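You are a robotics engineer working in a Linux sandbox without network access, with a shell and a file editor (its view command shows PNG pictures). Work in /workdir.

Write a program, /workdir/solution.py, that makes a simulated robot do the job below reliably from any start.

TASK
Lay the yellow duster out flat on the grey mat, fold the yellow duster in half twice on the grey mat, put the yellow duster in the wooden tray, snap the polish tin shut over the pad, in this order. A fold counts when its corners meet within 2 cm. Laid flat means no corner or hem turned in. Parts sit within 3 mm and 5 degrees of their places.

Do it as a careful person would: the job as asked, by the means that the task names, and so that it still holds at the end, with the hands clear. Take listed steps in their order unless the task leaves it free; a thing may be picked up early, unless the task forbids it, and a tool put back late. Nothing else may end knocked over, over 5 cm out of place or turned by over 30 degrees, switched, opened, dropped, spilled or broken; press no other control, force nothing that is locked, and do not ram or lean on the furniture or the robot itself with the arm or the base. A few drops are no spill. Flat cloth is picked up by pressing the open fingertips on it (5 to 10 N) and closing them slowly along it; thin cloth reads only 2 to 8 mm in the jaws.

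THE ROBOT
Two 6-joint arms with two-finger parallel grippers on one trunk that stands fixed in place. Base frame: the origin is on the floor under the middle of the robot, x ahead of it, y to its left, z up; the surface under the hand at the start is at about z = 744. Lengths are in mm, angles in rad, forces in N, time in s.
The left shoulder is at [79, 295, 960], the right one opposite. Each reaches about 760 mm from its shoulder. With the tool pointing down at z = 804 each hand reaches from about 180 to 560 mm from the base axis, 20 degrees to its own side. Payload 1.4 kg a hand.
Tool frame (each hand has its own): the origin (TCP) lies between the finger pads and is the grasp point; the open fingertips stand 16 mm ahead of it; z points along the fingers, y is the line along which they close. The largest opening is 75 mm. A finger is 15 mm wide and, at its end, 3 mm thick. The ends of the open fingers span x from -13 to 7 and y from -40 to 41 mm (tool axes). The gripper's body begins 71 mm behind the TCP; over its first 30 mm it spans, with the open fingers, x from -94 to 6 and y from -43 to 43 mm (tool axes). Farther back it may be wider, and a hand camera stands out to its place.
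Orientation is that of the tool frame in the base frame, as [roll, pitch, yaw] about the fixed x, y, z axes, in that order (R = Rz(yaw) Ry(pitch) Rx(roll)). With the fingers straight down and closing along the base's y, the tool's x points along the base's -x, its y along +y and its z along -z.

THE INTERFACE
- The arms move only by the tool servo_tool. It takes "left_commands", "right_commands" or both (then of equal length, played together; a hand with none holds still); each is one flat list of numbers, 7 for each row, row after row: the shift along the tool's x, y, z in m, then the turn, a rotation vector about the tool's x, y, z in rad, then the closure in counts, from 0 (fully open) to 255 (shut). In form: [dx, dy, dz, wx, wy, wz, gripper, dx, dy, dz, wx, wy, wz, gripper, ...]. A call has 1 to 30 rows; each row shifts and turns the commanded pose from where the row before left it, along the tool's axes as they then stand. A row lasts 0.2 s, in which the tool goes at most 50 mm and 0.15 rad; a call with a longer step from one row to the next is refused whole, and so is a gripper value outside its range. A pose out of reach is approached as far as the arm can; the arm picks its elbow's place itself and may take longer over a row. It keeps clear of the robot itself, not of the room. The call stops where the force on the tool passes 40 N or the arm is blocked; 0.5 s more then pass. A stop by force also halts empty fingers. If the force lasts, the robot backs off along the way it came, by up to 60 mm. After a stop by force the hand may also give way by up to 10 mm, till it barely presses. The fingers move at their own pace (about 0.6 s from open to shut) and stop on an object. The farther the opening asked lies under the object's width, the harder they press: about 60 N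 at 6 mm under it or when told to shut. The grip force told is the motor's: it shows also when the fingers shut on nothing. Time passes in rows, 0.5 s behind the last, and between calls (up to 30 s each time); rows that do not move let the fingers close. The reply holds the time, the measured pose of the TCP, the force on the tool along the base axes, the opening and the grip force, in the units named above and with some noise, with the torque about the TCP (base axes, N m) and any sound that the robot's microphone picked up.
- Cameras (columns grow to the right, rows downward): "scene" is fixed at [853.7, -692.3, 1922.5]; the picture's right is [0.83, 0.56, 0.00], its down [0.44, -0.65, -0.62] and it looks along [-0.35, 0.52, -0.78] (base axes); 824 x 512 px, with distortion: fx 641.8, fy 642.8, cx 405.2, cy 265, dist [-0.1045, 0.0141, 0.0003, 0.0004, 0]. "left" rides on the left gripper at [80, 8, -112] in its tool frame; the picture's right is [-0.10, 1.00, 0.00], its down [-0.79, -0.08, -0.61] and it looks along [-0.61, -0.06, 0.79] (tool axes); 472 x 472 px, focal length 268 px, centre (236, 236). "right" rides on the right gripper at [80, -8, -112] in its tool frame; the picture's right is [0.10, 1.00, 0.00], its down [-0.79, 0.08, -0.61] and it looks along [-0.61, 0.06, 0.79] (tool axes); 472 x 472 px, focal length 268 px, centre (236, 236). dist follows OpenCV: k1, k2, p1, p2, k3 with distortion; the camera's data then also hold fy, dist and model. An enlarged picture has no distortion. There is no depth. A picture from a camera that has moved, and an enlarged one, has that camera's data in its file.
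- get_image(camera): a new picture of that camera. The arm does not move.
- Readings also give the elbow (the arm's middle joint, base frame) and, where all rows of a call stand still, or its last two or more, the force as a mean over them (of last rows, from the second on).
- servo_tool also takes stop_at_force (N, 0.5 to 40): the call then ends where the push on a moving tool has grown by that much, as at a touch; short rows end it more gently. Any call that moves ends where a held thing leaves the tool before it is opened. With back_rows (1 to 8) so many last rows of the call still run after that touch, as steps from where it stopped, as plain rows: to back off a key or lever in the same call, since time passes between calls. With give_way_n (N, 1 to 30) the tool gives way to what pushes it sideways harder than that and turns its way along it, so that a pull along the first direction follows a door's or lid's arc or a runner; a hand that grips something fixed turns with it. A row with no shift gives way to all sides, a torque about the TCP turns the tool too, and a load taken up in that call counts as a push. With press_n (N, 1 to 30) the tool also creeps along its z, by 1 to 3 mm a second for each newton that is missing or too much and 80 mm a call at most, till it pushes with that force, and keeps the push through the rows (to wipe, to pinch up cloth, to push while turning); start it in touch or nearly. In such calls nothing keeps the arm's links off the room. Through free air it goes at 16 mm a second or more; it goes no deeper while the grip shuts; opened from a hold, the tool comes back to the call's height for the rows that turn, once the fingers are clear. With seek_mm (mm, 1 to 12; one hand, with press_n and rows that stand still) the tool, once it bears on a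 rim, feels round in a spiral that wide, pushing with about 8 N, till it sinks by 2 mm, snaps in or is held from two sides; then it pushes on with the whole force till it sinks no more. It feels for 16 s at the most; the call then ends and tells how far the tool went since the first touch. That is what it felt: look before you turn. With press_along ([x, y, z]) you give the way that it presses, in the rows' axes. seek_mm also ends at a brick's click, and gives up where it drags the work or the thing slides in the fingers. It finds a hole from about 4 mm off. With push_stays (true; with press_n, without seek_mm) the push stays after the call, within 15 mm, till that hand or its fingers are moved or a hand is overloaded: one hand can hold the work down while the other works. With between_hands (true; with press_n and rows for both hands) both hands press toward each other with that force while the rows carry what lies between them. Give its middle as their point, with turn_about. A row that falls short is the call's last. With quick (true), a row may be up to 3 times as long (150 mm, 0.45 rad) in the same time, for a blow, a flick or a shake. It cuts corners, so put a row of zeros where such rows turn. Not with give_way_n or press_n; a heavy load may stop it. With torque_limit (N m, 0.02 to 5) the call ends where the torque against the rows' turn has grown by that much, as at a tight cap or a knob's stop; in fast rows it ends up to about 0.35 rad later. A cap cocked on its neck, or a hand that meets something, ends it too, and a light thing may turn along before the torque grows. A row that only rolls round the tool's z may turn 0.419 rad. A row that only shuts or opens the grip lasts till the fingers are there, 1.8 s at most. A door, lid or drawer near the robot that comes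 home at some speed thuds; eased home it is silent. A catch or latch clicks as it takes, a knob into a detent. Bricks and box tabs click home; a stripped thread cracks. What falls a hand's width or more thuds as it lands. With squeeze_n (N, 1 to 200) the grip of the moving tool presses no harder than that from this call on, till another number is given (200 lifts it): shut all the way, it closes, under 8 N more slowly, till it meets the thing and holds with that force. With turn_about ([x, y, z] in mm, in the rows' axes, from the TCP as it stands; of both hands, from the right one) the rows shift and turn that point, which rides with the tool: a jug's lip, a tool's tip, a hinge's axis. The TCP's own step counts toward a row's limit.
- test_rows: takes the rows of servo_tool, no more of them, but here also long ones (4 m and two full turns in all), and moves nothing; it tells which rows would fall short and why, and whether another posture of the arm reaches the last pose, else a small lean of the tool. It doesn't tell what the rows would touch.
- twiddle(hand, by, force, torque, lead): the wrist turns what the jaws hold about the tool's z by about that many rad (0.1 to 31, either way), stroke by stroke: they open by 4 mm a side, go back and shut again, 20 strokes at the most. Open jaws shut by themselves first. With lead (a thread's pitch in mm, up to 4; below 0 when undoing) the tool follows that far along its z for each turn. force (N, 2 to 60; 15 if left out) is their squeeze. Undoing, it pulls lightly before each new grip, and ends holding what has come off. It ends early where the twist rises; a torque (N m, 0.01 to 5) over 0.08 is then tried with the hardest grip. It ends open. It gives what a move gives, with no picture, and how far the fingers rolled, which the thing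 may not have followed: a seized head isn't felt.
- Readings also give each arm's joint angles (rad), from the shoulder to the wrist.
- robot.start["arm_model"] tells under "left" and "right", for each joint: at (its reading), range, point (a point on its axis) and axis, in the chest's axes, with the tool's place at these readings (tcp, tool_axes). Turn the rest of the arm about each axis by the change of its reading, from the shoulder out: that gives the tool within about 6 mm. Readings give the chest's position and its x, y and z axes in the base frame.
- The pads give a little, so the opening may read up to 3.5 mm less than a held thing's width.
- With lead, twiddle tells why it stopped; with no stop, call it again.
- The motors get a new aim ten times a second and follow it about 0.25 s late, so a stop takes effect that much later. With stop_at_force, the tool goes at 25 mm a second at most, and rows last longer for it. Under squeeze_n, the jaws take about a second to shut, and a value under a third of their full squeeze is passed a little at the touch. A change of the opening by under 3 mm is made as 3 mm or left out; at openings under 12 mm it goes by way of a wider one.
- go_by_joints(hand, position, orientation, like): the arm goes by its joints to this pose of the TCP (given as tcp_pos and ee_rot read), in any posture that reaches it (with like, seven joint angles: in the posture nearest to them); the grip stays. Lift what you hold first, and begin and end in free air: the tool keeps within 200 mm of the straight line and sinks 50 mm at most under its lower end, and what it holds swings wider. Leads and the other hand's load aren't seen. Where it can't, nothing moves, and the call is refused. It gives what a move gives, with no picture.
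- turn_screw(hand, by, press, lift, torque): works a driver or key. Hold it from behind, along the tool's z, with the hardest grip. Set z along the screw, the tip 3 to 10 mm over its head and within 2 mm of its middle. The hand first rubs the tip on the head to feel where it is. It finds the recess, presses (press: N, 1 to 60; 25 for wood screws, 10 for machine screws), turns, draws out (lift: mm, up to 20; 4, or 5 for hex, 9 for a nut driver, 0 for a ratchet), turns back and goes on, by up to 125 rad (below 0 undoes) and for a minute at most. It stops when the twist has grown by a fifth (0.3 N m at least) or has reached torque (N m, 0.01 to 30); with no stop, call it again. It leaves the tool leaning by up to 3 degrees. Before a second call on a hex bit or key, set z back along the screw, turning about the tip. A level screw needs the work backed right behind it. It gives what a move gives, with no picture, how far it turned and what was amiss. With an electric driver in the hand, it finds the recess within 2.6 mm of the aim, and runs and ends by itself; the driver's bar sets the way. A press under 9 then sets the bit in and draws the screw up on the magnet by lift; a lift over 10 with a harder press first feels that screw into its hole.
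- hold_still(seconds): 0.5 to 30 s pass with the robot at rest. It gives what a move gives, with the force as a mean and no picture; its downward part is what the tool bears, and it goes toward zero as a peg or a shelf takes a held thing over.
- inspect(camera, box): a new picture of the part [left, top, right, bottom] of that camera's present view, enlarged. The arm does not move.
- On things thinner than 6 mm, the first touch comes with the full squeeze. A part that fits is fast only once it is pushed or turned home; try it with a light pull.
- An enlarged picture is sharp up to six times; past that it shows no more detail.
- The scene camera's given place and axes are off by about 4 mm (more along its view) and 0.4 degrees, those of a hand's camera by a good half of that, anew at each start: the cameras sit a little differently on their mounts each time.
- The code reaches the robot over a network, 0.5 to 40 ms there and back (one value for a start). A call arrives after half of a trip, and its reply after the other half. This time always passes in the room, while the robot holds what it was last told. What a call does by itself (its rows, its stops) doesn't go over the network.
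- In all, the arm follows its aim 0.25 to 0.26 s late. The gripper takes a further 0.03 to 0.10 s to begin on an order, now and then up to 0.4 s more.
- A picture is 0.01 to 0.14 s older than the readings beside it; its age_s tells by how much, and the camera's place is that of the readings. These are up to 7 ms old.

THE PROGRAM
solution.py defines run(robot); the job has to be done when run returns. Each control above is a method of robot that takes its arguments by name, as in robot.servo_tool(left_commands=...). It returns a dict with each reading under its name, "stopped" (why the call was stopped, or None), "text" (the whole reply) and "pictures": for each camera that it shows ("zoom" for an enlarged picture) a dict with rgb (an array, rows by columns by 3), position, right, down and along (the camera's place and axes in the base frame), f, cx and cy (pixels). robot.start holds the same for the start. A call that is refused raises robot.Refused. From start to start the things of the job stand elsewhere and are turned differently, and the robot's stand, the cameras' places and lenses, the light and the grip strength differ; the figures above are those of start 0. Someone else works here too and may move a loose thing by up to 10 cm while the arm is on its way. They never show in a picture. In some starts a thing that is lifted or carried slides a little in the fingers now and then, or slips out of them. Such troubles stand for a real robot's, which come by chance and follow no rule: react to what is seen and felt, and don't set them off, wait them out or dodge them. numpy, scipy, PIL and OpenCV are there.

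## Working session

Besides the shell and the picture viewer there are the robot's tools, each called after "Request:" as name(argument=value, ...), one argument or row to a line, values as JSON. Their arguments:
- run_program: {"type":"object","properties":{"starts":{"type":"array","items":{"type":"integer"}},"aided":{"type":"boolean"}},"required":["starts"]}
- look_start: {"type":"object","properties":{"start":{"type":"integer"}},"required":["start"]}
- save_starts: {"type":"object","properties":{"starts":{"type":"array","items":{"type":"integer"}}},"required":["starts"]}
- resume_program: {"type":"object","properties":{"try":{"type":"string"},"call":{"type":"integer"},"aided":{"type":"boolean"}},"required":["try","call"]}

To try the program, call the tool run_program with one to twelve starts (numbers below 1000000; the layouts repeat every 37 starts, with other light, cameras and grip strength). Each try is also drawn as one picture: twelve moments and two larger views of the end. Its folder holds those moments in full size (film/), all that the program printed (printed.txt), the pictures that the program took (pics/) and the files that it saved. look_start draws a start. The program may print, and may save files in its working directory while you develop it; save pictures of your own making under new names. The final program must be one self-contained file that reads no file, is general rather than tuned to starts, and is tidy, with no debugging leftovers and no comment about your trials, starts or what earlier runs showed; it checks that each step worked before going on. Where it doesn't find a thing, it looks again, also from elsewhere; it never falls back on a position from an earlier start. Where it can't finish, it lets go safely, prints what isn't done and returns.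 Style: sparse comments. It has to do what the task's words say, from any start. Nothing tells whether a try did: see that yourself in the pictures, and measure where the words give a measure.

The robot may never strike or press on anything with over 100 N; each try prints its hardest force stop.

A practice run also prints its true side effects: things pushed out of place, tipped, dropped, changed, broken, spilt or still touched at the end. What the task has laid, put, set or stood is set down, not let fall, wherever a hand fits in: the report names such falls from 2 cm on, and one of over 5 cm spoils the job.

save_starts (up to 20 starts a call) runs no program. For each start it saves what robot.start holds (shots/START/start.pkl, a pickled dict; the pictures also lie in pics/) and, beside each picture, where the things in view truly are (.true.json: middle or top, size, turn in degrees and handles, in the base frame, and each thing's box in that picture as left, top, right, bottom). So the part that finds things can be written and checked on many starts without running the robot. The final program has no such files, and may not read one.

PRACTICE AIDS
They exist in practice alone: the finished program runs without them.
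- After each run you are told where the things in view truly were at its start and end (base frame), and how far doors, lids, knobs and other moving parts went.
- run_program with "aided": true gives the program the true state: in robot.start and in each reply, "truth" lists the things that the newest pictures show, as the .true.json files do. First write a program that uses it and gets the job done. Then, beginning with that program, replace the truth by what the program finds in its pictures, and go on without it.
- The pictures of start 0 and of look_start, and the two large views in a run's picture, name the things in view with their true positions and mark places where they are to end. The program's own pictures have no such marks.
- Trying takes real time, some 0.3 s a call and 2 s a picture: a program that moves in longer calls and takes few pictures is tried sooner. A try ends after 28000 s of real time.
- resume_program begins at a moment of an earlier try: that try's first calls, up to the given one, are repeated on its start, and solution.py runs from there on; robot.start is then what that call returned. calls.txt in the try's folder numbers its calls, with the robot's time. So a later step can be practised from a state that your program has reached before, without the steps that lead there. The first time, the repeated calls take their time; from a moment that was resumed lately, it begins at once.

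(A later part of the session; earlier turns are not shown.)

```bash
cd /workdir; cat src/00_geometry.py src/10_camera.py src/20_rig.py
```

```text
"""Lay out, fold and stow the duster, then snap the polish tin shut over its pad.

Lengths are in mm. A pose is (tip, R): the point between the fingertips and the tool's axes.
"""
import itertools

import cv2
import numpy as np
from scipy.ndimage import gaussian_filter1d, map_coordinates
from scipy.optimize import least_squares
from scipy.spatial.transform import Rotation

LEFT, RIGHT = HANDS = ('left', 'right')
SCENE = 'scene'
TABLE_Z, MAT_Z = 740.0, 744.0
MAT_HALF = np.array([240.0, 250.0])
SIDE = 348.0
ARM_BASE = {LEFT: np.array([60.0, 300.0, 960.0]), RIGHT: np.array([60.0, -300.0, 960.0])}
TIP = np.array([0.0, 0.0, 16.0])
UP = np.array([0.0, 0.0, 1.0])
FULL_GAP = 75.0


class Setback(Exception):
    """A step did not work; it may be tried again."""


# ---------------------------------------------------------------- geometry

def vec(*values):
    return np.array(values, float)


def at(point, z):
    return vec(point[0], point[1], z)


def norm(v):
    return float(np.linalg.norm(v))


def unit(v):
    return v / (norm(v) + 1e-9)


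def heading(v):
    return float(np.arctan2(v[1], v[0]))


def toward(angle):
    return vec(np.cos(angle), np.sin(angle))


def across(v):
    return vec(-v[1], v[0])


def wrap(angle, period=2 * np.pi):
    return (angle + period / 2) % period - period / 2


def turn(rotvec):
    return cv2.Rodrigues(np.asarray(rotvec, float))[0]


def turn_between(R0, R1):
    return Rotation.from_matrix(R0.T @ R1).as_rotvec()


def tool(azimuth, tilt=0.0):
    """Fingers down, leaning toward the azimuth and closing across it."""
    return turn([0, 0, azimuth]) @ turn([0, np.pi - tilt, 0])


def bearing(hand, point):
    return heading(point[:2] - ARM_BASE[hand][:2])


def attitude(hand, tip, R):
    """R as a lean (a level rotation vector) and an azimuth within half a turn of the arm's bearing."""
    lean = unit(np.cross(-UP, R[:, 2])) * np.arccos(np.clip(-R[2, 2], -1, 1))
    ahead = bearing(hand, tip)
    return vec(lean[0], lean[1], ahead + wrap(heading(-turn(-lean) @ R[:, 0]) - ahead))


def from_attitude(angles):
    return turn(at(angles, 0)) @ tool(angles[2])


def posture(hand, tip, R):
    """A point on each joint's axis, the axes, and the margin to the arm's limits."""
    upper, fore, link = 264.0, 252.2, 74.0
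    wrist = tip - R @ (TIP + [44, 0, 166.3])
    swing = bearing(hand, wrist)
    plane = turn([0, 0, swing])
    out, hinge = plane[:, 0], plane[:, 1]
    M = plane.T @ R
    pitch = np.arctan2(M[0, 2], M[2, 2]) % (2 * np.pi)
    yaw, roll = np.arcsin(np.clip(-M[1, 2], -1, 1)), np.arctan2(M[1, 0], M[1, 1])
    shoulder = ARM_BASE[hand] + 20 * out
    knuckle = wrist - link * (np.sin(pitch) * out + np.cos(pitch) * UP)
    span = knuckle - shoulder
    bend = np.arccos(np.clip((span @ span - upper ** 2 - fore ** 2) / (2 * upper * fore), -1, 1))
    lift = np.arctan2(span @ out, span[2]) - np.arctan2(fore * np.sin(bend), upper + fore * np.cos(bend))
    elbow = shoulder + upper * (np.sin(lift) * out + np.cos(lift) * UP)
    bend += 0.2402
    margin = min((upper + fore - 4 - norm(span)) / 200, 2.06 - lift, lift + 1.536, 3.054 - bend,
                 1.536 - abs(pitch - lift - bend), 1.536 - abs(yaw), 2.06 - abs(roll), 1.45 - abs(swing),
                 (norm((wrist - shoulder)[:2]) - 70) / 100)
    points = [ARM_BASE[hand], shoulder, elbow, knuckle, wrist, wrist]
    axes = [UP, hinge, hinge, hinge, np.cos(pitch) * out - np.sin(pitch) * UP, R[:, 2]]
    return points, axes, margin


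def balls(hand, tip, R):
    """Centres and radii of balls that hold the hand and the forearm."""
    _, _, elbow, knuckle, wrist, _ = posture(hand, tip, R)[0]
    parts = np.array([(-5, 0, -35, 32), (-44, 0, -120, 68), (65, 0, -130, 42), (-44, 0, -180, 52)], float)
    arm = [knuckle + share * (elbow - knuckle) for share in (0, 0.25, 0.5, 0.75, 1)]
    return np.vstack([tip + parts[:, :3] @ R.T, arm]), np.r_[parts[:, 3], [52] * len(arm)]


def clearance(poses):
    """The room between the two arms."""
    (left, left_radii), (right, right_radii) = (balls(hand, *poses[hand][:2]) for hand in HANDS)
    return (np.linalg.norm(left[:, None] - right, axis=2) - left_radii[:, None] - right_radii).min()


def with_offsets(hand, tip, R, offsets):
    """The pose that results from turning each joint by its offset."""
    points, axes, _ = posture(hand, tip, R)
    for point, axis, offset in reversed(list(zip(points, axes, offsets))):
        step = turn(axis * offset)
        tip, R = point + step @ (tip - point), step @ R
    return tip, R


class Frame:
    """A place and a turn on the table."""

    def __init__(self, origin, yaw):
        self.origin, self.yaw = np.array(origin[:2], float), float(yaw)
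        self.x = toward(yaw)
        self.y = across(self.x)

    def world(self, local):
        return self.origin + np.asarray(local, float) @ np.array([self.x, self.y])

    def local(self, world):
        return (np.asarray(world, float)[..., :2] - self.origin) @ np.array([self.x, self.y]).T


# ---------------------------------------------------------------- pictures

class View:
    """A picture with its camera."""

    def __init__(self, picture):
        self.rgb = picture['rgb']
        self.position = np.array(picture['position'], float)
        self.axes = np.array([picture['right'], picture['down'], picture['along']], float)
        self.focal = vec(picture['f'], picture.get('fy', picture['f']))
        self.centre = vec(picture['cx'], picture['cy']) - 0.5
        self.dist = list(picture.get('dist', (0, 0)))[:2]
        self.hidden = np.zeros(self.rgb.shape[:2], bool)
        logs = np.log(cv2.GaussianBlur(self.rgb.astype(np.float32), (0, 0), 0.8) + 4)
        self.red, self.blue, self.light = logs[..., 0] - logs[..., 1], logs[..., 2] - logs[..., 1], logs[..., 1]

    def moved(self, rotation, pivot, shift):
        other = object.__new__(View)
        other.__dict__.update(self.__dict__)
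        other.position = pivot + rotation @ (self.position - pivot) + shift
        other.axes = self.axes @ rotation.T
        return other

    def stretch(self, flat):
        r2 = np.minimum((flat ** 2).sum(-1, keepdims=True), 2)
        return 1 + self.dist[0] * r2 + self.dist[1] * r2 ** 2

    def project(self, points):
        local = (np.asarray(points, float) - self.position) @ self.axes.T
        flat = local[..., :2] / np.maximum(local[..., 2:], 1)
        return flat * self.stretch(flat) * self.focal + self.centre

    def rays(self, pixels):
        seen = flat = (np.asarray(pixels, float) - self.centre) / self.focal
        for _ in range(4):
            flat = seen / self.stretch(flat)
        return flat @ self.axes[:2] + self.axes[2]

    def ground(self, pixels, z):
        rays = self.rays(pixels)
        return (self.position + rays * (z - self.position[2]) / rays[..., 2:])[..., :2]

    def sample(self, image, points):
        """The image's values where a grid of points appears; nan outside the picture."""
        pixels = np.clip(self.project(points), -9, 9999).astype(np.float32)
        return cv2.remap(image.astype(np.float32), pixels, None, cv2.INTER_LINEAR, borderValue=np.nan)

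    def hide(self, points, margin):
        """Marks the convex body with these corners as standing in the way."""
        depth = (points - self.position) @ self.axes[2] - 10
        front, back = points[depth > 0], points[depth <= 0]
        if len(front):
            share = depth[depth > 0][:, None] / (depth[depth > 0][:, None] - depth[depth <= 0])
            cut = front[:, None] + share[..., None] * (back - front[:, None])
            hull = cv2.convexHull(np.round(self.project(np.vstack([front, *cut]))).astype(np.int32))
            body = np.zeros(self.hidden.shape, np.uint8)
            cv2.fillConvexPoly(body, hull, 1)
            self.hidden |= grown(body, margin)

    def yellow(self):
        return (self.blue < -0.33) & (self.red < -0.55 * self.blue) & (self.red > -0.02)

    def green(self):
        return (self.red < -0.11) & (self.blue < -0.03)

    def grey(self):
        return (abs(self.red) < 0.13) & (self.blue > -0.06) & (self.blue < 0.25)

    def wooden(self):
        return (self.red > 0.22) & (self.red > -0.65 * self.blue) & (self.red < -2 * self.blue)

    def crimson(self):
        return (self.red > 0.3) & (self.red > -2 * self.blue)

    def shine(self):
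        """How much lighter each place is than the table top."""
        green = self.green()
        return self.light - np.median(self.light[green] if green.any() else self.light)

    def cream(self, least=0.4):
        return (self.red > -0.08) & (self.red < 0.22) & (self.blue > -0.33) & (self.blue < -0.01) & (self.shine() > least)

    def inside_tin(self):
        return self.yellow() | self.cream() | (self.shine() < -0.8) & ~self.green() & ~self.crimson()


def disc(radius):
    return cv2.getStructuringElement(cv2.MORPH_ELLIPSE, (2 * int(radius) + 1,) * 2)


def grown(mask, radius):
    return cv2.dilate(mask.astype(np.uint8), disc(radius)) > 0


def shrunk(mask, radius):
    return cv2.erode(mask.astype(np.uint8), disc(radius)) > 0


def largest(mask):
    count, labels, stats, _ = cv2.connectedComponentsWithStats(mask.astype(np.uint8))
    return labels == 1 + np.argmax(stats[1:, cv2.CC_STAT_AREA]) if count > 1 else mask


class Grid:
    """A square top view of the table; columns run along the frame's x, rows along its y."""

    def __init__(self, frame, half, cell):
        self.frame, self.cell = frame, cell
        self.ticks = np.arange(-half, half + cell / 2, cell)
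        self.points = frame.world(np.dstack(np.meshgrid(self.ticks, self.ticks)))

    def level(self, z):
        return np.dstack([self.points, np.full(self.points.shape[:2], z)])

    def place(self, cells):
        return self.frame.world(self.ticks[0] + self.cell * np.asarray(cells, float))


def box_mean(image, half, cell):
    return cv2.blur(image, tuple(2 * int(round(h / cell)) + 1 for h in half), borderType=cv2.BORDER_CONSTANT)


def rough_mat(view):
    """The grey rectangle that the green table top surrounds."""
    cell, ring = 6, 36
    green = grown(shrunk(view.green(), 3), 3)
    table = np.zeros(green.shape, np.uint8)
    if green.any():
        cv2.fillConvexPoly(table, cv2.convexHull(cv2.findNonZero(green.astype(np.uint8))), 1)
    grey = (view.grey() | view.yellow()) & (table > 0)
    share = np.prod(MAT_HALF) / np.prod(MAT_HALF + ring)
    best = (-np.inf, None)
    for yaw in np.radians(np.arange(-60, 31, 3)):
        grid = Grid(Frame((480, -100), yaw), 700, cell)
        is_green, is_grey = (np.nan_to_num(view.sample(m, grid.level(MAT_Z))) for m in (green, grey))
        inside = box_mean(is_green, MAT_HALF, cell)
        around = (box_mean(is_green, MAT_HALF + ring, cell) - share * inside) / (1 - share)
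        score = around - 3 * inside + 2 * box_mean(is_grey, MAT_HALF, cell)
        row, column = np.unravel_index(np.argmax(score), score.shape)
        if score[row, column] > best[0]:
            best = (score[row, column], Frame(grid.place((column, row)), yaw))
    return best[1]


def mat_rim(mat, eye):
    """Points along the mat's outline as it appears from the eye, and their outward directions."""
    points, normals = [], []
    for axis, sign in itertools.product((0, 1), (-1, 1)):
        normal = sign * (mat.x, mat.y)[axis]
        middle = mat.origin + normal * MAT_HALF[axis]
        z = TABLE_Z if (eye[:2] - middle) @ normal > 0 else MAT_Z
        for step in np.linspace(-1, 1, 39) * (MAT_HALF[1 - axis] - 8):
            points.append(at(middle + step * across(normal), z))
            normals.append(at(normal, 0))
    return np.array(points), np.array(normals)


def match_rim(view, mat, reach):
    """Seeks the step from grey to green within reach (px) of the mat's expected outline."""
    points, normals = mat_rim(mat, view.position)
    pixels = view.project(points)
    along = view.project(points + np.cross(UP, normals)) - pixels
    out = along[:, ::-1] * [1, -1] / (np.linalg.norm(along, axis=1, keepdims=True) + 1e-9)
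    out *= np.sign(((view.project(points + normals) - pixels) * out).sum(1))[:, None]
    steps = np.arange(-reach - 3, reach + 3.1, 0.5)
    probes = pixels[:, None] + out[:, None] * steps[:, None]

    def read(image, outside=np.nan):
        return map_coordinates(image.astype(np.float32), [probes[..., 1], probes[..., 0]], order=1, cval=outside)

    tint, light = read(view.red + view.blue), read(view.light)
    fits = (read(view.grey() & ~view.hidden)[:, :-12] > 0.5) & (read(view.green())[:, 12:] > 0.5)
    fits &= light[:, :-12] > light[:, 12:] - 0.1
    drop = np.where(fits, (tint[:, :-4] - tint[:, 4:])[:, 4:-4], 0)
    peak = drop.max(1, keepdims=True)
    weight = np.clip(drop - 0.6 * peak, 0, None) * (abs(np.arange(drop.shape[1]) - drop.argmax(1)[:, None]) < 5)
    shift = (weight * steps[6:-6]).sum(1) / (weight.sum(1) + 1e-9)
    good = (peak[:, 0] > 0.1) & ((points - view.position) @ view.axes[2] > 30)
    return good, (pixels + out * shift[:, None])[good], out[good]


def fit_to_rim(model, spread, reaches, noise):
    """Finds the parameters at which each (view, mat) of model(parameters) shows the rim where it is expected."""
    guess = np.zeros(len(spread))
    for reach in reaches:
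        matches = [match_rim(view, mat, reach) for view, mat in model(guess * spread)]
        scale = max(reach / 6, noise)

        def misfit(x):
            errors = np.concatenate([((view.project(mat_rim(mat, view.position)[0][good]) - pixels) * out).sum(1)
                                     for (view, mat), (good, pixels, out) in zip(model(x * spread), matches)])
            return np.r_[np.sign(errors) * np.sqrt(np.log1p((errors / scale) ** 2)) / 2, x]

        result = least_squares(misfit, guess, max_nfev=15)
        guess = result.x
    return guess * spread, int((abs(result.fun[:-len(spread)]) < 0.5).sum())


# ---------------------------------------------------------------- the robot

def box(xs, ys, zs):
    return np.array(list(itertools.product(xs, ys, zs)), float)


def closure(gap):
    return 255 * (1 - gap / FULL_GAP)


SHUT, OPEN = 255.0, 0.0
TRUNK_PLATE = box((-30, 175), (-410, 410), (805, 860))
HAND_BODY = box((-100, 10), (-66, 66), (-62, -200))
HAND_CAMERA = box((0, 105), (-32, 32), (-92, -150))
FINGER = np.vstack([box((-14, 8), (-1, 5), (18,)), box((-50, 8), (-1, 28), (-62,))])
EYE = vec(80, 0, -112)


class Rig:
    """The robot, with its readings corrected by what the cameras showed."""

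    def __init__(self, robot):
        self.robot, self.state = robot, robot.start
        self.errors = {hand: np.zeros(15) for hand in HANDS}
        self.scene_error = np.zeros(6)
        self.scene = View(robot.start['pictures'].get(SCENE) or self.picture(SCENE))
        self.grip = {hand: SHUT if self.state[hand + '_grasp_force'] > 5 else closure(self.gap(hand))
                     for hand in HANDS}

    def gap(self, hand):
        return float(np.clip(self.state[hand + '_finger_gap'], 0, FULL_GAP))

    def force(self, hand):
        return np.array(self.state[hand + '_contact_force'], float)

    def torque(self, hand):
        return np.array(self.state[hand + '_torque'], float)

    def reading(self, hand):
        R = Rotation.from_euler('xyz', self.state[hand + '_ee_rot']).as_matrix()
        return self.state[hand + '_tcp_pos'] + R @ TIP, R

    def pose(self, hand):
        tip, R = with_offsets(hand, *self.reading(hand), self.errors[hand][:6])
        return tip + self.errors[hand][6:9], R

    def tip(self, hand):
        return self.pose(hand)[0]

    def as_read(self, hand, tip, R):
        return with_offsets(hand, tip - self.errors[hand][6:9], R, -self.errors[hand][:6])

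    def reaches(self, hand, tip, R, margin=0.05):
        eye = tip + R @ (EYE - TIP)
        if eye[0] < 208 and eye[2] < 895 or posture(hand, tip, R)[2] < 0:
            return False
        return posture(hand, *self.as_read(hand, tip, R))[2] > margin

    def leaned(self, hand, tip, R, margin=0.05):
        """R, leaned away from the shoulder as far as it takes to reach the tip."""
        axis = at(-across(toward(bearing(hand, tip))), 0)
        for angle in np.arange(0, 1.7, 0.025):
            if self.reaches(hand, tip, turn(axis * angle) @ R, margin):
                return turn(axis * angle) @ R
        return R

    def course(self, goals, step, rows, pace):
        """For each hand the (tip, R, grip) that lead through its goals in short steps."""
        paths = {hand: [(*self.pose(hand), self.grip[hand])] for hand in goals}
        for stage in range(max(map(len, goals.values()))):
            legs, count = {}, rows
            for hand, path in paths.items():
                goal = goals[hand][stage] if stage < len(goals[hand]) else (None, None, None)
                tip, R, grip = (old if new is None else new for old, new in zip(path[-1], goal))
                moves = goal[0] is not None or goal[1] is not None
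                start = attitude(hand, *path[-1][:2])
                spin = attitude(hand, tip, self.leaned(hand, tip, R) if moves else R) - start
                legs[hand] = (path[-1][0], start, path[-1][2], tip - path[-1][0], spin, grip - path[-1][2], moves)
                count = max(count, int(np.ceil(max(norm(tip - path[-1][0]) / step, norm(spin) / 0.13) / pace)))
            for hand, (tip, start, grip, shift, spin, squeeze, moves) in legs.items():
                for share in np.arange(1, count + 1) / count:
                    there, turned = tip + shift * share, from_attitude(start + spin * share)
                    paths[hand].append((there, self.leaned(hand, there, turned, 0.02) if moves else turned,
                                        grip + squeeze * share))
        return paths

    def move(self, goals, step=42, rows=1, rest=0, **options):
        """Takes each hand through its (tip, R, grip) goals; None keeps a part as it is."""
        goals = {hand: goal if isinstance(goal, list) else [goal] for hand, goal in goals.items()}
        pace = 3 if options.get('quick') else 1
        paths = self.course(goals, step, rows, pace)
        for hand, path in paths.items():
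            if min(posture(hand, tip, R)[2] for tip, R, _ in path) < -0.2:
                raise Setback(f'the way is out of the {hand} arm\'s reach')
        read = [[(*self.as_read(hand, tip, R), grip) for tip, R, grip in path] for hand, path in paths.items()]
        commands = []
        for before, after in itertools.pairwise(zip(*read)):
            legs = [(R0, tip1 - R1 @ TIP - tip0 + R0 @ TIP, turn_between(R0, R1), np.clip(grip, 0, 255))
                    for (tip0, R0, _), (tip1, R1, grip) in zip(before, after)]
            size = max(max(norm(shift) / 49, norm(spin) / 0.148) for _, shift, spin, _ in legs)
            parts = max(1, int(np.ceil(size / pace)))
            for part in range(parts):
                commands.append([[*(shift @ R @ turn(spin * part / parts) / parts / 1000), *(spin / parts), grip]
                                 for R, shift, spin, grip in legs])
        commands += [[[0] * 6 + row[6:] for row in commands[-1]]] * rest
        for first in range(0, len(commands), 30):
            batch = np.round(commands[first:first + 30], 6)
            self.state = self.robot.servo_tool(
                **{hand + '_commands': batch[:, i].ravel().tolist() for i, hand in enumerate(goals)}, **options)
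            self.grip.update(zip(goals, batch[-1, :, 6]))
            if self.state['stopped']:
                break
        return self.state['stopped']

    def go(self, goals, **options):
        """A move through free air; it has to arrive."""
        goals = {hand: goal if isinstance(goal, list) else [goal] for hand, goal in goals.items()}
        ends = {hand: goal[-1][0] for hand, goal in goals.items() if goal[-1][0] is not None}
        for _ in range(3):
            stopped = self.move(goals, **options)
            if not stopped and all(norm(self.tip(hand) - end) < 30 for hand, end in ends.items()):
                return
            goals = {hand: self.remaining(hand, goal) for hand, goal in goals.items()}
        raise Setback('the arm was stopped on its way')

    def remaining(self, hand, goal):
        placed = [i for i, (tip, _, _) in enumerate(goal) if tip is not None]
        return goal[min(placed, key=lambda i: norm(goal[i][0] - self.tip(hand)), default=0):]

    def settle(self, goals, within=1.5):
        for _ in range(3):
            if all(norm(self.tip(hand) - goal[0]) < within for hand, goal in goals.items()):
                break
            self.move(goals)

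    def picture(self, camera, window=None):
        if window is None:
            return self.robot.get_image(camera=camera)['pictures'][camera]
        return self.robot.inspect(camera=camera, box=[int(v) for v in window])['pictures']['zoom']

    def corrected(self, view, hand, reading, errors):
        tip, R = with_offsets(hand, *reading, errors[:6])
        view = view.moved(turn(reading[1] @ errors[9:12]), view.position, reading[1] @ errors[12:])
        return view.moved(R @ reading[1].T, reading[0], tip + errors[6:9] - reading[0])

    def look(self, camera, window=None):
        view = View(self.picture(camera, window))
        if camera == SCENE:
            view = view.moved(turn(self.scene_error[:3]), view.position, self.scene_error[3:])
        else:
            view = self.corrected(view, camera, self.reading(camera), self.errors[camera])
        return self.masked(view, camera)

    def masked(self, view, camera):
        """Marks where the robot itself stands in the picture."""
        scale = view.focal[0] / 268
        view.hide(TRUNK_PLATE, 4 * scale)
        for hand in HANDS:
            tip, R = self.pose(hand)
            parts = [(FINGER + [0, self.gap(hand) / 2, 0]) * [1, side, 1] for side in (-1, 1)] + [HAND_BODY]
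            for part in parts + [HAND_CAMERA] * (hand != camera):
                view.hide(tip + (part - TIP) @ R.T, scale * (7 if hand == camera else 2))
            if hand != camera:
                cube = box(*[(-50, 50)] * 3)
                for ends in itertools.pairwise(posture(hand, tip, R)[0][:5]):
                    view.hide(np.vstack([end + cube for end in ends]), 1)
        return view

    def zoom_on(self, points):
        """The scene camera's picture of these points."""
        pixels = self.scene.project(points)
        size = self.scene.rgb.shape[1::-1]
        low, high = np.clip(pixels.min(0), 0, np.subtract(size, 60)), np.clip(pixels.max(0), 60, size)
        return self.look(SCENE, [*low, *np.maximum(high, low + 60)])

    def viewpoint(self, hand, target, height, azimuth):
        """A pose from which the hand's camera, about this high above the target, sees it clear of the fingers."""
        options = itertools.product(np.arange(-0.2, 0.9, 0.05), (0.25, 0.15, 0.05), (1, 0.9, 0.8, 0.7))
        for tilt, ahead, scale in sorted(options, key=lambda o: abs(o[0] + 0.1) - 2 * o[1] - 2 * o[2]):
            R, sight = tool(azimuth, tilt), tool(azimuth, tilt + ahead)[:, 2]
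            tip = target + sight * scale * height / sight[2] - R @ (EYE - TIP)
            if self.reaches(hand, tip, R, 0.08):
                return tip, R
        raise Setback('the arm cannot look there')
```

```bash
cd /workdir; cat src/30_outline.py src/40_bench.py src/50_hands.py
```

```text
# ---------------------------------------------------------------- outlines

def filled(mask):
    contours, _ = cv2.findContours(mask.astype(np.uint8), cv2.RETR_EXTERNAL, cv2.CHAIN_APPROX_NONE)
    return cv2.drawContours(np.zeros(mask.shape, np.uint8), contours, -1, 1, cv2.FILLED) > 0


def fit_line(points):
    middle = points.mean(0)
    direction = np.linalg.svd(points - middle, full_matrices=False)[2][0]
    return middle, direction * np.sign(direction @ (points[-1] - points[0]))


def crossing(first, second):
    return first[0] + first[1] * ((second[0] - first[0]) @ across(second[1])) / (first[1] @ across(second[1]) + 1e-9)


def straight_run(points, slack=6):
    """The chord from the first point as far as the points keep to a straight line."""
    for end in range(10, len(points), 3):
        if abs((points[:end] - points[0]) @ across(unit(points[end] - points[0]))).max() > slack:
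            return points[end - 3] - points[0]
    return points[-1] - points[0]


class Tip:
    """A place on the rim; its quality tells how much it looks like one of the duster's corners."""

    def __init__(self, outline, index):
        sides = [outline.rim[(index + way * np.arange(200)) % len(outline.rim)] for way in (1, -1)]
        lines = [fit_line(side[5:26]) for side in sides]
        self.point = outline.rim[index]
        self.angle = (heading(lines[1][1]) - heading(lines[0][1])) % (2 * np.pi)
        self.inward = toward(heading(lines[0][1]) + self.angle / 2)
        self.hems = [straight_run(side) for side in sides]
        self.blunt = norm(crossing(*lines) - self.point)
        if self.blunt < 9 and abs(self.angle - np.pi / 2) < 0.45:
            self.point = crossing(*lines)
        square = np.exp(-((self.angle - np.pi / 2) / 0.35) ** 2 - (max(self.blunt - 4, 0) / 7) ** 2)
        straight = np.mean([min(norm(hem) / 120, 1) for hem in self.hems])
        self.quality = max(square * (0.4 + 0.6 * straight), float(np.interp(self.angle, (1.1, 2.6), (0.45, 0))))

    def link(self, other):
        """How likely the other tip is the next corner along one of this one's hems."""
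        chord = other.point - self.point
        fits = max(np.exp(-(wrap(heading(hem) - heading(chord)) / 0.22) ** 2) * min(norm(hem) / norm(chord), 1) ** 0.5
                   for hem in self.hems)
        return self.quality * fits * np.interp(norm(chord), (120, 320, 375, 410), (0, 1, 1, 0))


class Outline:
    """Where a thing lies: of its colour in some view and of another in none."""

    CELL = 2

    def __init__(self, frame, views, colour=View.yellow, z=MAT_Z + 2, thinnest=1):
        self.grid, self.views = Grid(frame, 560, self.CELL), views
        level = self.grid.level(z)
        seen, bare = np.zeros((2, *level.shape[:2]), bool)
        for view in views:
            thing = filled(colour(view))
            seen |= view.sample(thing, level) > 0.5
            bare |= view.sample(~thing & ~view.hidden, level) > 0.5
        self.mask = filled(largest(grown(shrunk(seen & ~bare, thinnest), thinnest)))
        self.area = self.mask.sum() * self.CELL ** 2
        if self.area < 2500:
            raise Setback('it is not in sight')
        contour = max(cv2.findContours(self.mask.astype(np.uint8), cv2.RETR_EXTERNAL, cv2.CHAIN_APPROX_NONE)[0],
                      key=len)[:, 0]
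        self.rim, self.sure = self.traced(contour, grown(bare, 3)[contour[:, 1], contour[:, 0]])
        self.points = self.grid.points[self.mask]
        self.centre = self.points.mean(0)

    def traced(self, contour, sure):
        """The rim anticlockwise in steps of one cell, and where it borders on bare table."""
        rim = gaussian_filter1d(self.grid.place(contour), 1.2, axis=0, mode='wrap')
        if cv2.contourArea(rim.astype(np.float32), True) < 0:
            rim, sure = rim[::-1], sure[::-1]
        way = np.r_[0, np.cumsum(np.linalg.norm(np.diff(rim, axis=0), axis=1))]
        steps = np.arange(0, way[-1], self.CELL)
        return np.c_[np.interp(steps, way, rim[:, 0]), np.interp(steps, way, rim[:, 1])], np.interp(steps, way, sure) > 0.5

    def strayed(self, other):
        """How far most of the rim lies from the other outline's."""
        rim = self.rim[self.sure] if self.sure.any() else self.rim
        return np.median(np.linalg.norm(rim[::4, None] - other.rim, axis=2).min(1))

    def corner(self, guess, inward, reach=20):
        """The corner near the guess whose edges face against these two directions."""
        along = np.roll(self.rim, -3, 0) - np.roll(self.rim, 3, 0)
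        facing = np.c_[-along[:, 1], along[:, 0]] @ inward.T / (np.linalg.norm(along, axis=1, keepdims=True) + 1e-9)
        for _ in range(2):
            local = (self.rim - guess) @ inward.T
            on_edge = self.sure[:, None] & (facing > 0.85) & (abs(local) < reach) & (abs(local[:, ::-1] - 28) < 24)
            guess = guess + [np.median(local[on, k]) if on.sum() > 4 else 0 for k, on in enumerate(on_edge.T)] @ inward
            reach = 12
        return guess

    def tips(self):
        """The places where the rim sticks out, and plain places between them."""
        ahead, behind = (np.roll(self.rim, shift, 0) - self.rim for shift in (-18, 18))
        angles = (np.arctan2(behind[:, 1], behind[:, 0]) - np.arctan2(ahead[:, 1], ahead[:, 0])) % (2 * np.pi)
        free, found = self.sure & (angles < 3.4), []
        for index in np.argsort(angles):
            if free[index]:
                found.append(Tip(self, index))
                free[np.arange(index - 20, index + 21) % len(free)] = False
        return found


class Rectangle:
    """The four straight edges that fit an outline; the corners run anticlockwise from the near left one."""

    def __init__(self, outline, frame):
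        rim = outline.rim
        corners = cv2.boxPoints(cv2.minAreaRect(rim.astype(np.float32))).astype(float)
        angles = [(heading(corner - corners.mean(0)) - frame.yaw - np.pi / 2) % (2 * np.pi) for corner in corners]
        corners = corners[np.argsort(angles)]
        for slack in (30, 12, 6):
            lines = []
            for start, end in zip(corners, np.roll(corners, -1, 0)):
                along, off = ((rim - start) @ np.c_[unit(end - start), across(unit(end - start))]).T
                near = (abs(along / norm(end - start) - 0.5) < 0.42) & (abs(off) < slack)
                lines.append(fit_line(rim[near]) if near.sum() > 10 else (start, unit(end - start)))
            corners = np.array([crossing(lines[i - 1], lines[i]) for i in range(4)])
        self.corners, self.centre = corners, corners.mean(0)
        self.edges = np.roll(corners, -1, 0) - corners
        self.lengths = np.linalg.norm(self.edges, axis=1)
        self.width, self.depth = self.lengths[0::2].mean(), self.lengths[1::2].mean()
        self.yaw = heading(self.edges[1] - self.edges[3])
        border = np.vstack([corner + np.outer(np.linspace(0, 1, 60), edge) for corner, edge in zip(corners, self.edges)])
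        apart = np.linalg.norm(border[:, None] - rim, axis=2)
        self.dent = max(apart.min(0).max(), apart.min(1).max())

    def misfit(self, first, second):
        """How far the edges are from having these two lengths in turn."""
        return min(abs(self.lengths - sides).max() for sides in ([first, second] * 2, [second, first] * 2))

    def inward(self, corner):
        """The directions of the two edges that leave a corner."""
        return np.array([unit(self.edges[corner]), across(unit(self.edges[corner]))])

    def middle(self, edge):
        """An edge's middle and the direction along it."""
        return self.corners[edge] + self.edges[edge] / 2, unit(self.edges[edge])


# ---------------------------------------------------------------- the workplace

ARM_SPREAD = vec(*[0.03] * 6, *[6] * 3, *[0.004] * 3, *[2] * 3)
PARKED = {LEFT: (vec(330, 330, 1040), tool(0, 0.2), OPEN), RIGHT: (vec(330, -330, 1040), tool(0, 0.2), OPEN)}
STAY = (None, None, None)


class Bench:
    """The robot at the table, and where the mat lies."""

    def __init__(self, robot):
        self.rig = Rig(robot)
        self.mat = self.work = None
        self.usual = {}

    def find_mat(self):
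        rig = self.rig
        for attempt in range(3):
            view = rig.masked(View(rig.picture(SCENE)), SCENE)
            rough = rough_mat(view)

            def model(x):
                return [(view.moved(turn(x[:3]), view.position, x[3:6]), Frame(rough.origin + x[6:8], rough.yaw + x[8]))]

            fit, support = fit_to_rim(model, vec(*[0.005] * 3, *[4] * 3, 30, 30, 0.1), (14, 6, 3), 0.5)
            if support >= 25:
                rig.scene_error, self.mat = fit[:6], model(fit)[0][1]
                self.work = Frame((0, 0), self.mat.yaw)
                return
            rig.go({hand: (tip + [-70, 0, 60 * attempt], R, grip) for hand, (tip, R, grip) in PARKED.items()})
        raise Setback('the grey mat is not in sight')

    def calibrate(self):
        """Learns how each arm's readings are off, from several views of the mat's edges."""
        rig = self.rig
        tours = {LEFT: [(170, 200, 300, 0.4), (-20, 250, 240, -0.3), (60, 330, 380, 0.2), (100, 150, 400, -0.3)],
                 RIGHT: [(170, -190, 300, -0.3), (-80, -220, 240, 0.4), (130, 130, 330, 0.0), (60, -150, 420, 0.2)]}
        seen = {hand: [] for hand in HANDS}
        for stops in zip(*tours.values()):
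            goals = {}
            for hand, (x, y, height, swing) in zip(tours, stops):
                target = at(self.mat.world((x, y)), MAT_Z)
                goals[hand] = (*rig.viewpoint(hand, target, height, bearing(hand, target) + swing), OPEN)
            rig.move(goals, rest=1)
            for hand in HANDS:
                seen[hand].append((rig.masked(View(rig.picture(hand)), hand), rig.reading(hand)))
        for hand in HANDS:
            def model(x):
                return [(rig.corrected(view, hand, reading, x), self.mat) for view, reading in seen[hand]]

            errors, support = fit_to_rim(model, ARM_SPREAD, (36, 16, 6, 3), 0.7)
            note('calibrated', hand, np.degrees(errors[:6]), errors[6:9], np.degrees(errors[9:12]), errors[12:], support)
            if support < 80:
                raise Setback("the mat's edges are not in sight")
            rig.errors[hand] = self.usual[hand] = errors

    def sighted(self, hand):
        """The hand's view; the mat's edges in it tell how the arm is off in this posture."""
        rig = self.rig
        view, reading = View(rig.picture(hand)), rig.reading(hand)
        view.hidden = rig.masked(rig.corrected(view, hand, reading, rig.errors[hand]), hand).hidden

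        def errors(change):
            return self.usual[hand] + np.r_[change, np.zeros(6)]

        change, support = fit_to_rim(lambda x: [(rig.corrected(view, hand, reading, errors(x)), self.mat)],
                                     vec(*[0.008] * 6, *[2] * 3), (12, 4), 0.7)
        rig.errors[hand] = self.usual[hand] #dev
        before = rig.pose(hand) #dev
        rig.errors[hand] = errors(change * (support >= 20))
        note('  sighted', hand, support, rig.tip(hand) - before[0], 57.3 * before[1] @ turn_between(before[1], rig.pose(hand)[1]))
        return rig.corrected(view, hand, reading, rig.errors[hand])

    def on_mat(self, points, margin=0):
        return (abs(self.mat.local(points)) < MAT_HALF - margin).all()

    def clears(self, tip, R):
        """Whether the hand keeps off the mat and off what stands beside it."""
        parts = tip + (np.vstack([HAND_BODY, HAND_CAMERA]) - TIP) @ R.T
        side = self.mat.local(parts)[:, 1]
        return (parts[:, 2] - MAT_Z > np.select([side > MAT_HALF[1] + 15, side < -MAT_HALF[1] - 55], [42, 155], 8)).all()

    def overlook(self, hand, point, height=420):
        target = at(point, MAT_Z)
        return (*self.rig.viewpoint(hand, target, height, bearing(hand, target) / 2), OPEN)

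    def scene_view(self, xs=(-300, 300), ys=(-290, 520)):
        return self.rig.zoom_on([at(self.mat.world(corner), MAT_Z) for corner in itertools.product(xs, ys)])

    def press(self, hand, goal=STAY, rows=5, force=8, **options):
        """Presses straight down while the rows run."""
        down = [round(float(v), 3) for v in -UP @ self.rig.pose(hand)[1]]
        return self.rig.move({hand: goal}, rows=rows, press_n=force, press_along=down, **options)

    def touch(self, hand, force=8):
        """Sinks until the fingertips bear on something, and tells at what height."""
        for _ in range(4):
            before = self.rig.tip(hand)[2]
            self.press(hand, force=force)
            if self.rig.force(hand)[2] > force / 2 or abs(self.rig.tip(hand)[2] - before) < 1:
                break
        return self.rig.tip(hand)[2]

    def park(self, hands=HANDS):
        rig = self.rig
        rig.go({hand: [(at(rig.tip(hand), max(rig.tip(hand)[2], 900)), None, None), PARKED[hand]] for hand in hands})


# ---------------------------------------------------------------- pinching and carrying cloth

class Pinch:
    """Where the inner fingertip bears, the way to the outer one and the gap between them.

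    The inner fingertip stays in its place as they close, unless the pinch is even.
    """

    def __init__(self, inner, out, gap, even=False, play=0.45, facing=None, thickness=0):
        self.out, self.gap, self.play, self.facing, self.thickness = out, gap, play, facing, thickness
        self.centre = inner + out * gap / 2
        self.slide = 0 if even else gap / 2


def tip_pinch(tip, other=None):
    """A corner is pinched along the hem that leads to the other point; any other tip across the rim."""
    if other is None or tip.quality < 0.55:
        return Pinch(tip.point + 38 * tip.inward, -tip.inward, 44)
    sign = 1 if across(tip.inward) @ (other - tip.point) > 0 else -1
    along, side = (toward(heading(tip.inward) + way * sign * tip.angle / 2) for way in (1, -1))
    return Pinch(tip.point + 8 * side + 32 * along, -along, 40)


def hem_pinch(corner, along, back):
    """A pinch across the hem that runs along from a corner, with both fingertips on the cloth."""
    return Pinch(corner + HEM_INSET * along + HEM_BITE * back, -back, 42, play=0.15)


def even_pinch(centre, out, gap=40):
    return Pinch(centre - out * gap / 2, out, gap, even=True)


HEM_INSET, HEM_BITE = 10.0, 51.0


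class Hands:
    """The two hands at work on cloth."""

    def __init__(self, bench):
        self.bench, self.rig = bench, bench.rig
        self.outer, self.bite = {}, {}

    def pose_for(self, hand, pinch, near=None):
        """A pose with both fingertips on the mat, or None."""
        rig, tip = self.rig, at(pinch.centre, MAT_Z)
        square = heading(pinch.out) + np.pi / 2
        near = next(azimuth for azimuth in (near, pinch.facing, bearing(hand, tip) / 2) if azimuth is not None)

        def cost(flip, swing, tilt):
            return 1.5 * abs(swing) + abs(tilt - 0.05) + 0.5 * abs(wrap(square + flip + swing - near))

        options = itertools.product((0, np.pi), np.linspace(-pinch.play, pinch.play, 7), np.arange(-0.5, 0.66, 0.05))
        for flip, swing, tilt in sorted(options, key=lambda option: cost(*option)):
            R = tool(square + flip + swing, tilt)
            if rig.reaches(hand, tip, R) and rig.reaches(hand, tip + 60 * UP, R, 0.02) and self.bench.clears(tip, R):
                return tip + at(toward(square + flip + swing), 0) * np.clip(40 * tilt - 3, -8, 4), R
        return None

    def poses_for(self, pinches):
        """A pose for each hand's pinch, or None if the hands cannot take them together."""
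        poses = {hand: self.pose_for(hand, pinch) for hand, pinch in pinches.items()}
        return poses if all(poses.values()) and (len(poses) < 2 or clearance(poses) > 55) else None

    def hover(self, poses, height):
        self.rig.go({hand: [(tip + max(height, 130) * UP, R, OPEN), (tip + height * UP, R, OPEN)]
                     for hand, (tip, R) in poses.items()}, rest=1)

    def holds(self, hand):
        return self.rig.grip[hand] > 250 and self.rig.gap(hand) > 1.0

    def level(self, hand):
        """Rocks the hand until both fingertips bear alike."""
        rig, last = self.rig, 0
        for _ in range(5):
            R = rig.pose(hand)[1]
            uneven = 1000 * rig.torque(hand) @ R[:, 0] / max(rig.force(hand)[2], 6) / (rig.gap(hand) / 2 + 3)
            note('   uneven', float(uneven), 'slope', float(57.3 * R[2, 1]))
            if abs(uneven) < 0.5:
                return
            crossed = last * uneven < 0
            self.bench.press(hand, (None, R @ turn([np.sign(uneven) * (0.011 if crossed else 0.022), 0, 0]), None), rows=2)
            if crossed:
                return
            last = uneven

    def gather(self, hand):
        """Closes in steps and moves the hand along, so that the inner fingertip does not drag the top layer."""
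        rig = self.rig
        start, wide, out, lead = rig.tip(hand), rig.gap(hand), self.outward(hand), 4.0
        for gap in (*np.linspace(wide, 13, 4)[1:], 0):
            lag = (wide - max(gap, 4)) / 2 + (rig.tip(hand) - start) @ out
            self.bench.press(hand, [(rig.tip(hand) - lead * out, None, None),
                                    (rig.tip(hand) - (lead + lag) * out, None, closure(gap))], rows=2)
            lag = (wide - rig.gap(hand)) / 2 + (rig.tip(hand) - start) @ out
            note('   gather', rig.gap(hand), 'lead', float(lead), 'lag', float(lag), 'slope', float(-57.3 * self.outer[hand] * rig.pose(hand)[1][2, 1]))
            lead = np.clip(lead + 0.7 * lag, 0, 10)

    def nip(self, hand, pinch, pose):
        """Presses the open fingertips on the cloth and closes them along it."""
        rig = self.rig
        tip, R = pose
        self.outer[hand], self.bite[hand] = np.sign(R[:2, 1] @ pinch.out), pinch.gap
        R = R @ turn([self.outer[hand] * pinch.thickness / (pinch.gap + 3), 0, 0])
        for height in (30, 6):
            rig.move({hand: (tip + height * UP, R, closure(pinch.gap))}, step=30)
        self.bench.touch(hand)
        self.level(hand)
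        err = rig.tip(hand) - tip #dev
        if pinch.thickness:
            self.gather(hand)
        else:
            self.bench.press(hand, (rig.tip(hand) - self.outward(hand) * pinch.slide, None, SHUT), rows=7)
        for _ in range(2):
            if rig.grip[hand] < SHUT:
                self.bench.press(hand, (None, None, SHUT), rows=3)
        if rig.grip[hand] < SHUT or rig.gap(hand) > 4:
            rig.move({hand: (None, None, SHUT)})
        note('NIP', hand, '=>', rig.gap(hand), 'at', tip[:2], 'err', err, 'att', attitude(hand, tip, R) * 57.3)
        return self.holds(hand)

    def grasp(self, hand, aim):
        """From the hover, pinches where aim(attempt) sees fit, until the cloth is caught."""
        rig = self.rig
        hover = rig.pose(hand)
        for attempt in range(3):
            pinch = aim(attempt)
            pose = self.pose_for(hand, pinch, attitude(hand, *hover)[2])
            if pose is None:
                break
            if self.nip(hand, pinch, pose):
                return
            rig.move({hand: [(rig.tip(hand) + 20 * UP, None, None), (*hover, OPEN)]}, rest=1)
        raise Setback('the fingers do not catch the duster')

    def lift(self, hands, height):
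        self.rig.go({hand: (at(self.rig.tip(hand), MAT_Z + height), None, None) for hand in hands})
        self.confirm(hands)

    def confirm(self, hands):
        if not all(map(self.holds, hands)):
            raise Setback('the duster slipped out of the fingers')

    def span(self):
        return norm(self.rig.tip(LEFT) - self.rig.tip(RIGHT))

    def stretch(self, most, step=26):
        """Draws the hands apart until the cloth is taut; tells their distance."""
        rig = self.rig
        for _ in range(16):
            self.confirm(HANDS)
            apart = unit(rig.tip(RIGHT) - rig.tip(LEFT))
            pull = (rig.force(LEFT) - rig.force(RIGHT)) @ apart / 2
            if pull > 3 or self.span() > most:
                break
            size = step if pull < 1.5 else step / 2
            rig.move({hand: (rig.tip(hand) + share * size * apart, None, None)
                      for hand, share in zip(HANDS, (-0.35, 0.65))})
        note('stretch', self.span(), float(pull))
        return self.span() - min(3 * max(pull, 0), 14)

    def carry(self, stance, stops, **options):
        """Takes the hands through (x, y, height) in the work frame; stance holds each one's (offset, R)."""
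        work = self.bench.work
        self.rig.go({hand: [(at(work.world(vec(x, y) + offset), MAT_Z + height), R, None) for x, y, height in stops]
                     for hand, (offset, R) in stance.items()}, **options)
        self.confirm(stance)

    def outward(self, hand):
        return at(unit(self.rig.pose(hand)[1][:2, 1]), 0) * self.outer[hand]

    def withdraw(self, hands):
        rig = self.rig
        rig.move({hand: (rig.tip(hand) - 80 * rig.pose(hand)[1][:, 2], None, None) for hand in hands})

    def let_go(self, hands, gap=36, shift=0):
        """Opens just above the table; with a shift, the outer fingertip gives way to the cloth."""
        rig = self.rig
        rig.move({hand: (rig.tip(hand) + shift * self.outward(hand), None, closure(gap)) for hand in hands}, rows=3)
        self.withdraw(hands)

    def smooth_out(self):
        """Opens while pressing, so that the outer fingertips draw the pinched ridge flat."""
        rig = self.rig
        for hand in HANDS:
            self.bench.touch(hand, 6)
        rig.move({hand: (rig.tip(hand) + (self.bite[hand] / 2 + 12) * self.outward(hand), None, closure(self.bite[hand] + 4))
                  for hand in HANDS}, rows=7, press_n=6)
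        self.withdraw(HANDS)

    def give_back(self):
        """Lowers whatever cloth is still held onto the mat, and lets go."""
        rig = self.rig
        holding = [hand for hand in HANDS if self.holds(hand)]
        for hand in set(HANDS) - set(holding):
            rig.move({hand: (None, None, closure(max(rig.gap(hand), 30)))})
            self.bench.park([hand])
        if holding:
            middle = np.mean([rig.tip(hand) for hand in holding], axis=0)
            place = at(self.bench.mat.world(np.clip(self.bench.mat.local(middle), -60, 60)), middle[2])
            place[0] = np.clip(place[0], 380, 520)
            if middle[2] < MAT_Z + 25:
                place = middle
            over = {hand: rig.tip(hand) + place - middle for hand in holding}
            rig.move({hand: [(tip, None, None), (at(tip, MAT_Z + 12), None, None)] for hand, tip in over.items()})
            self.let_go(holding)
```

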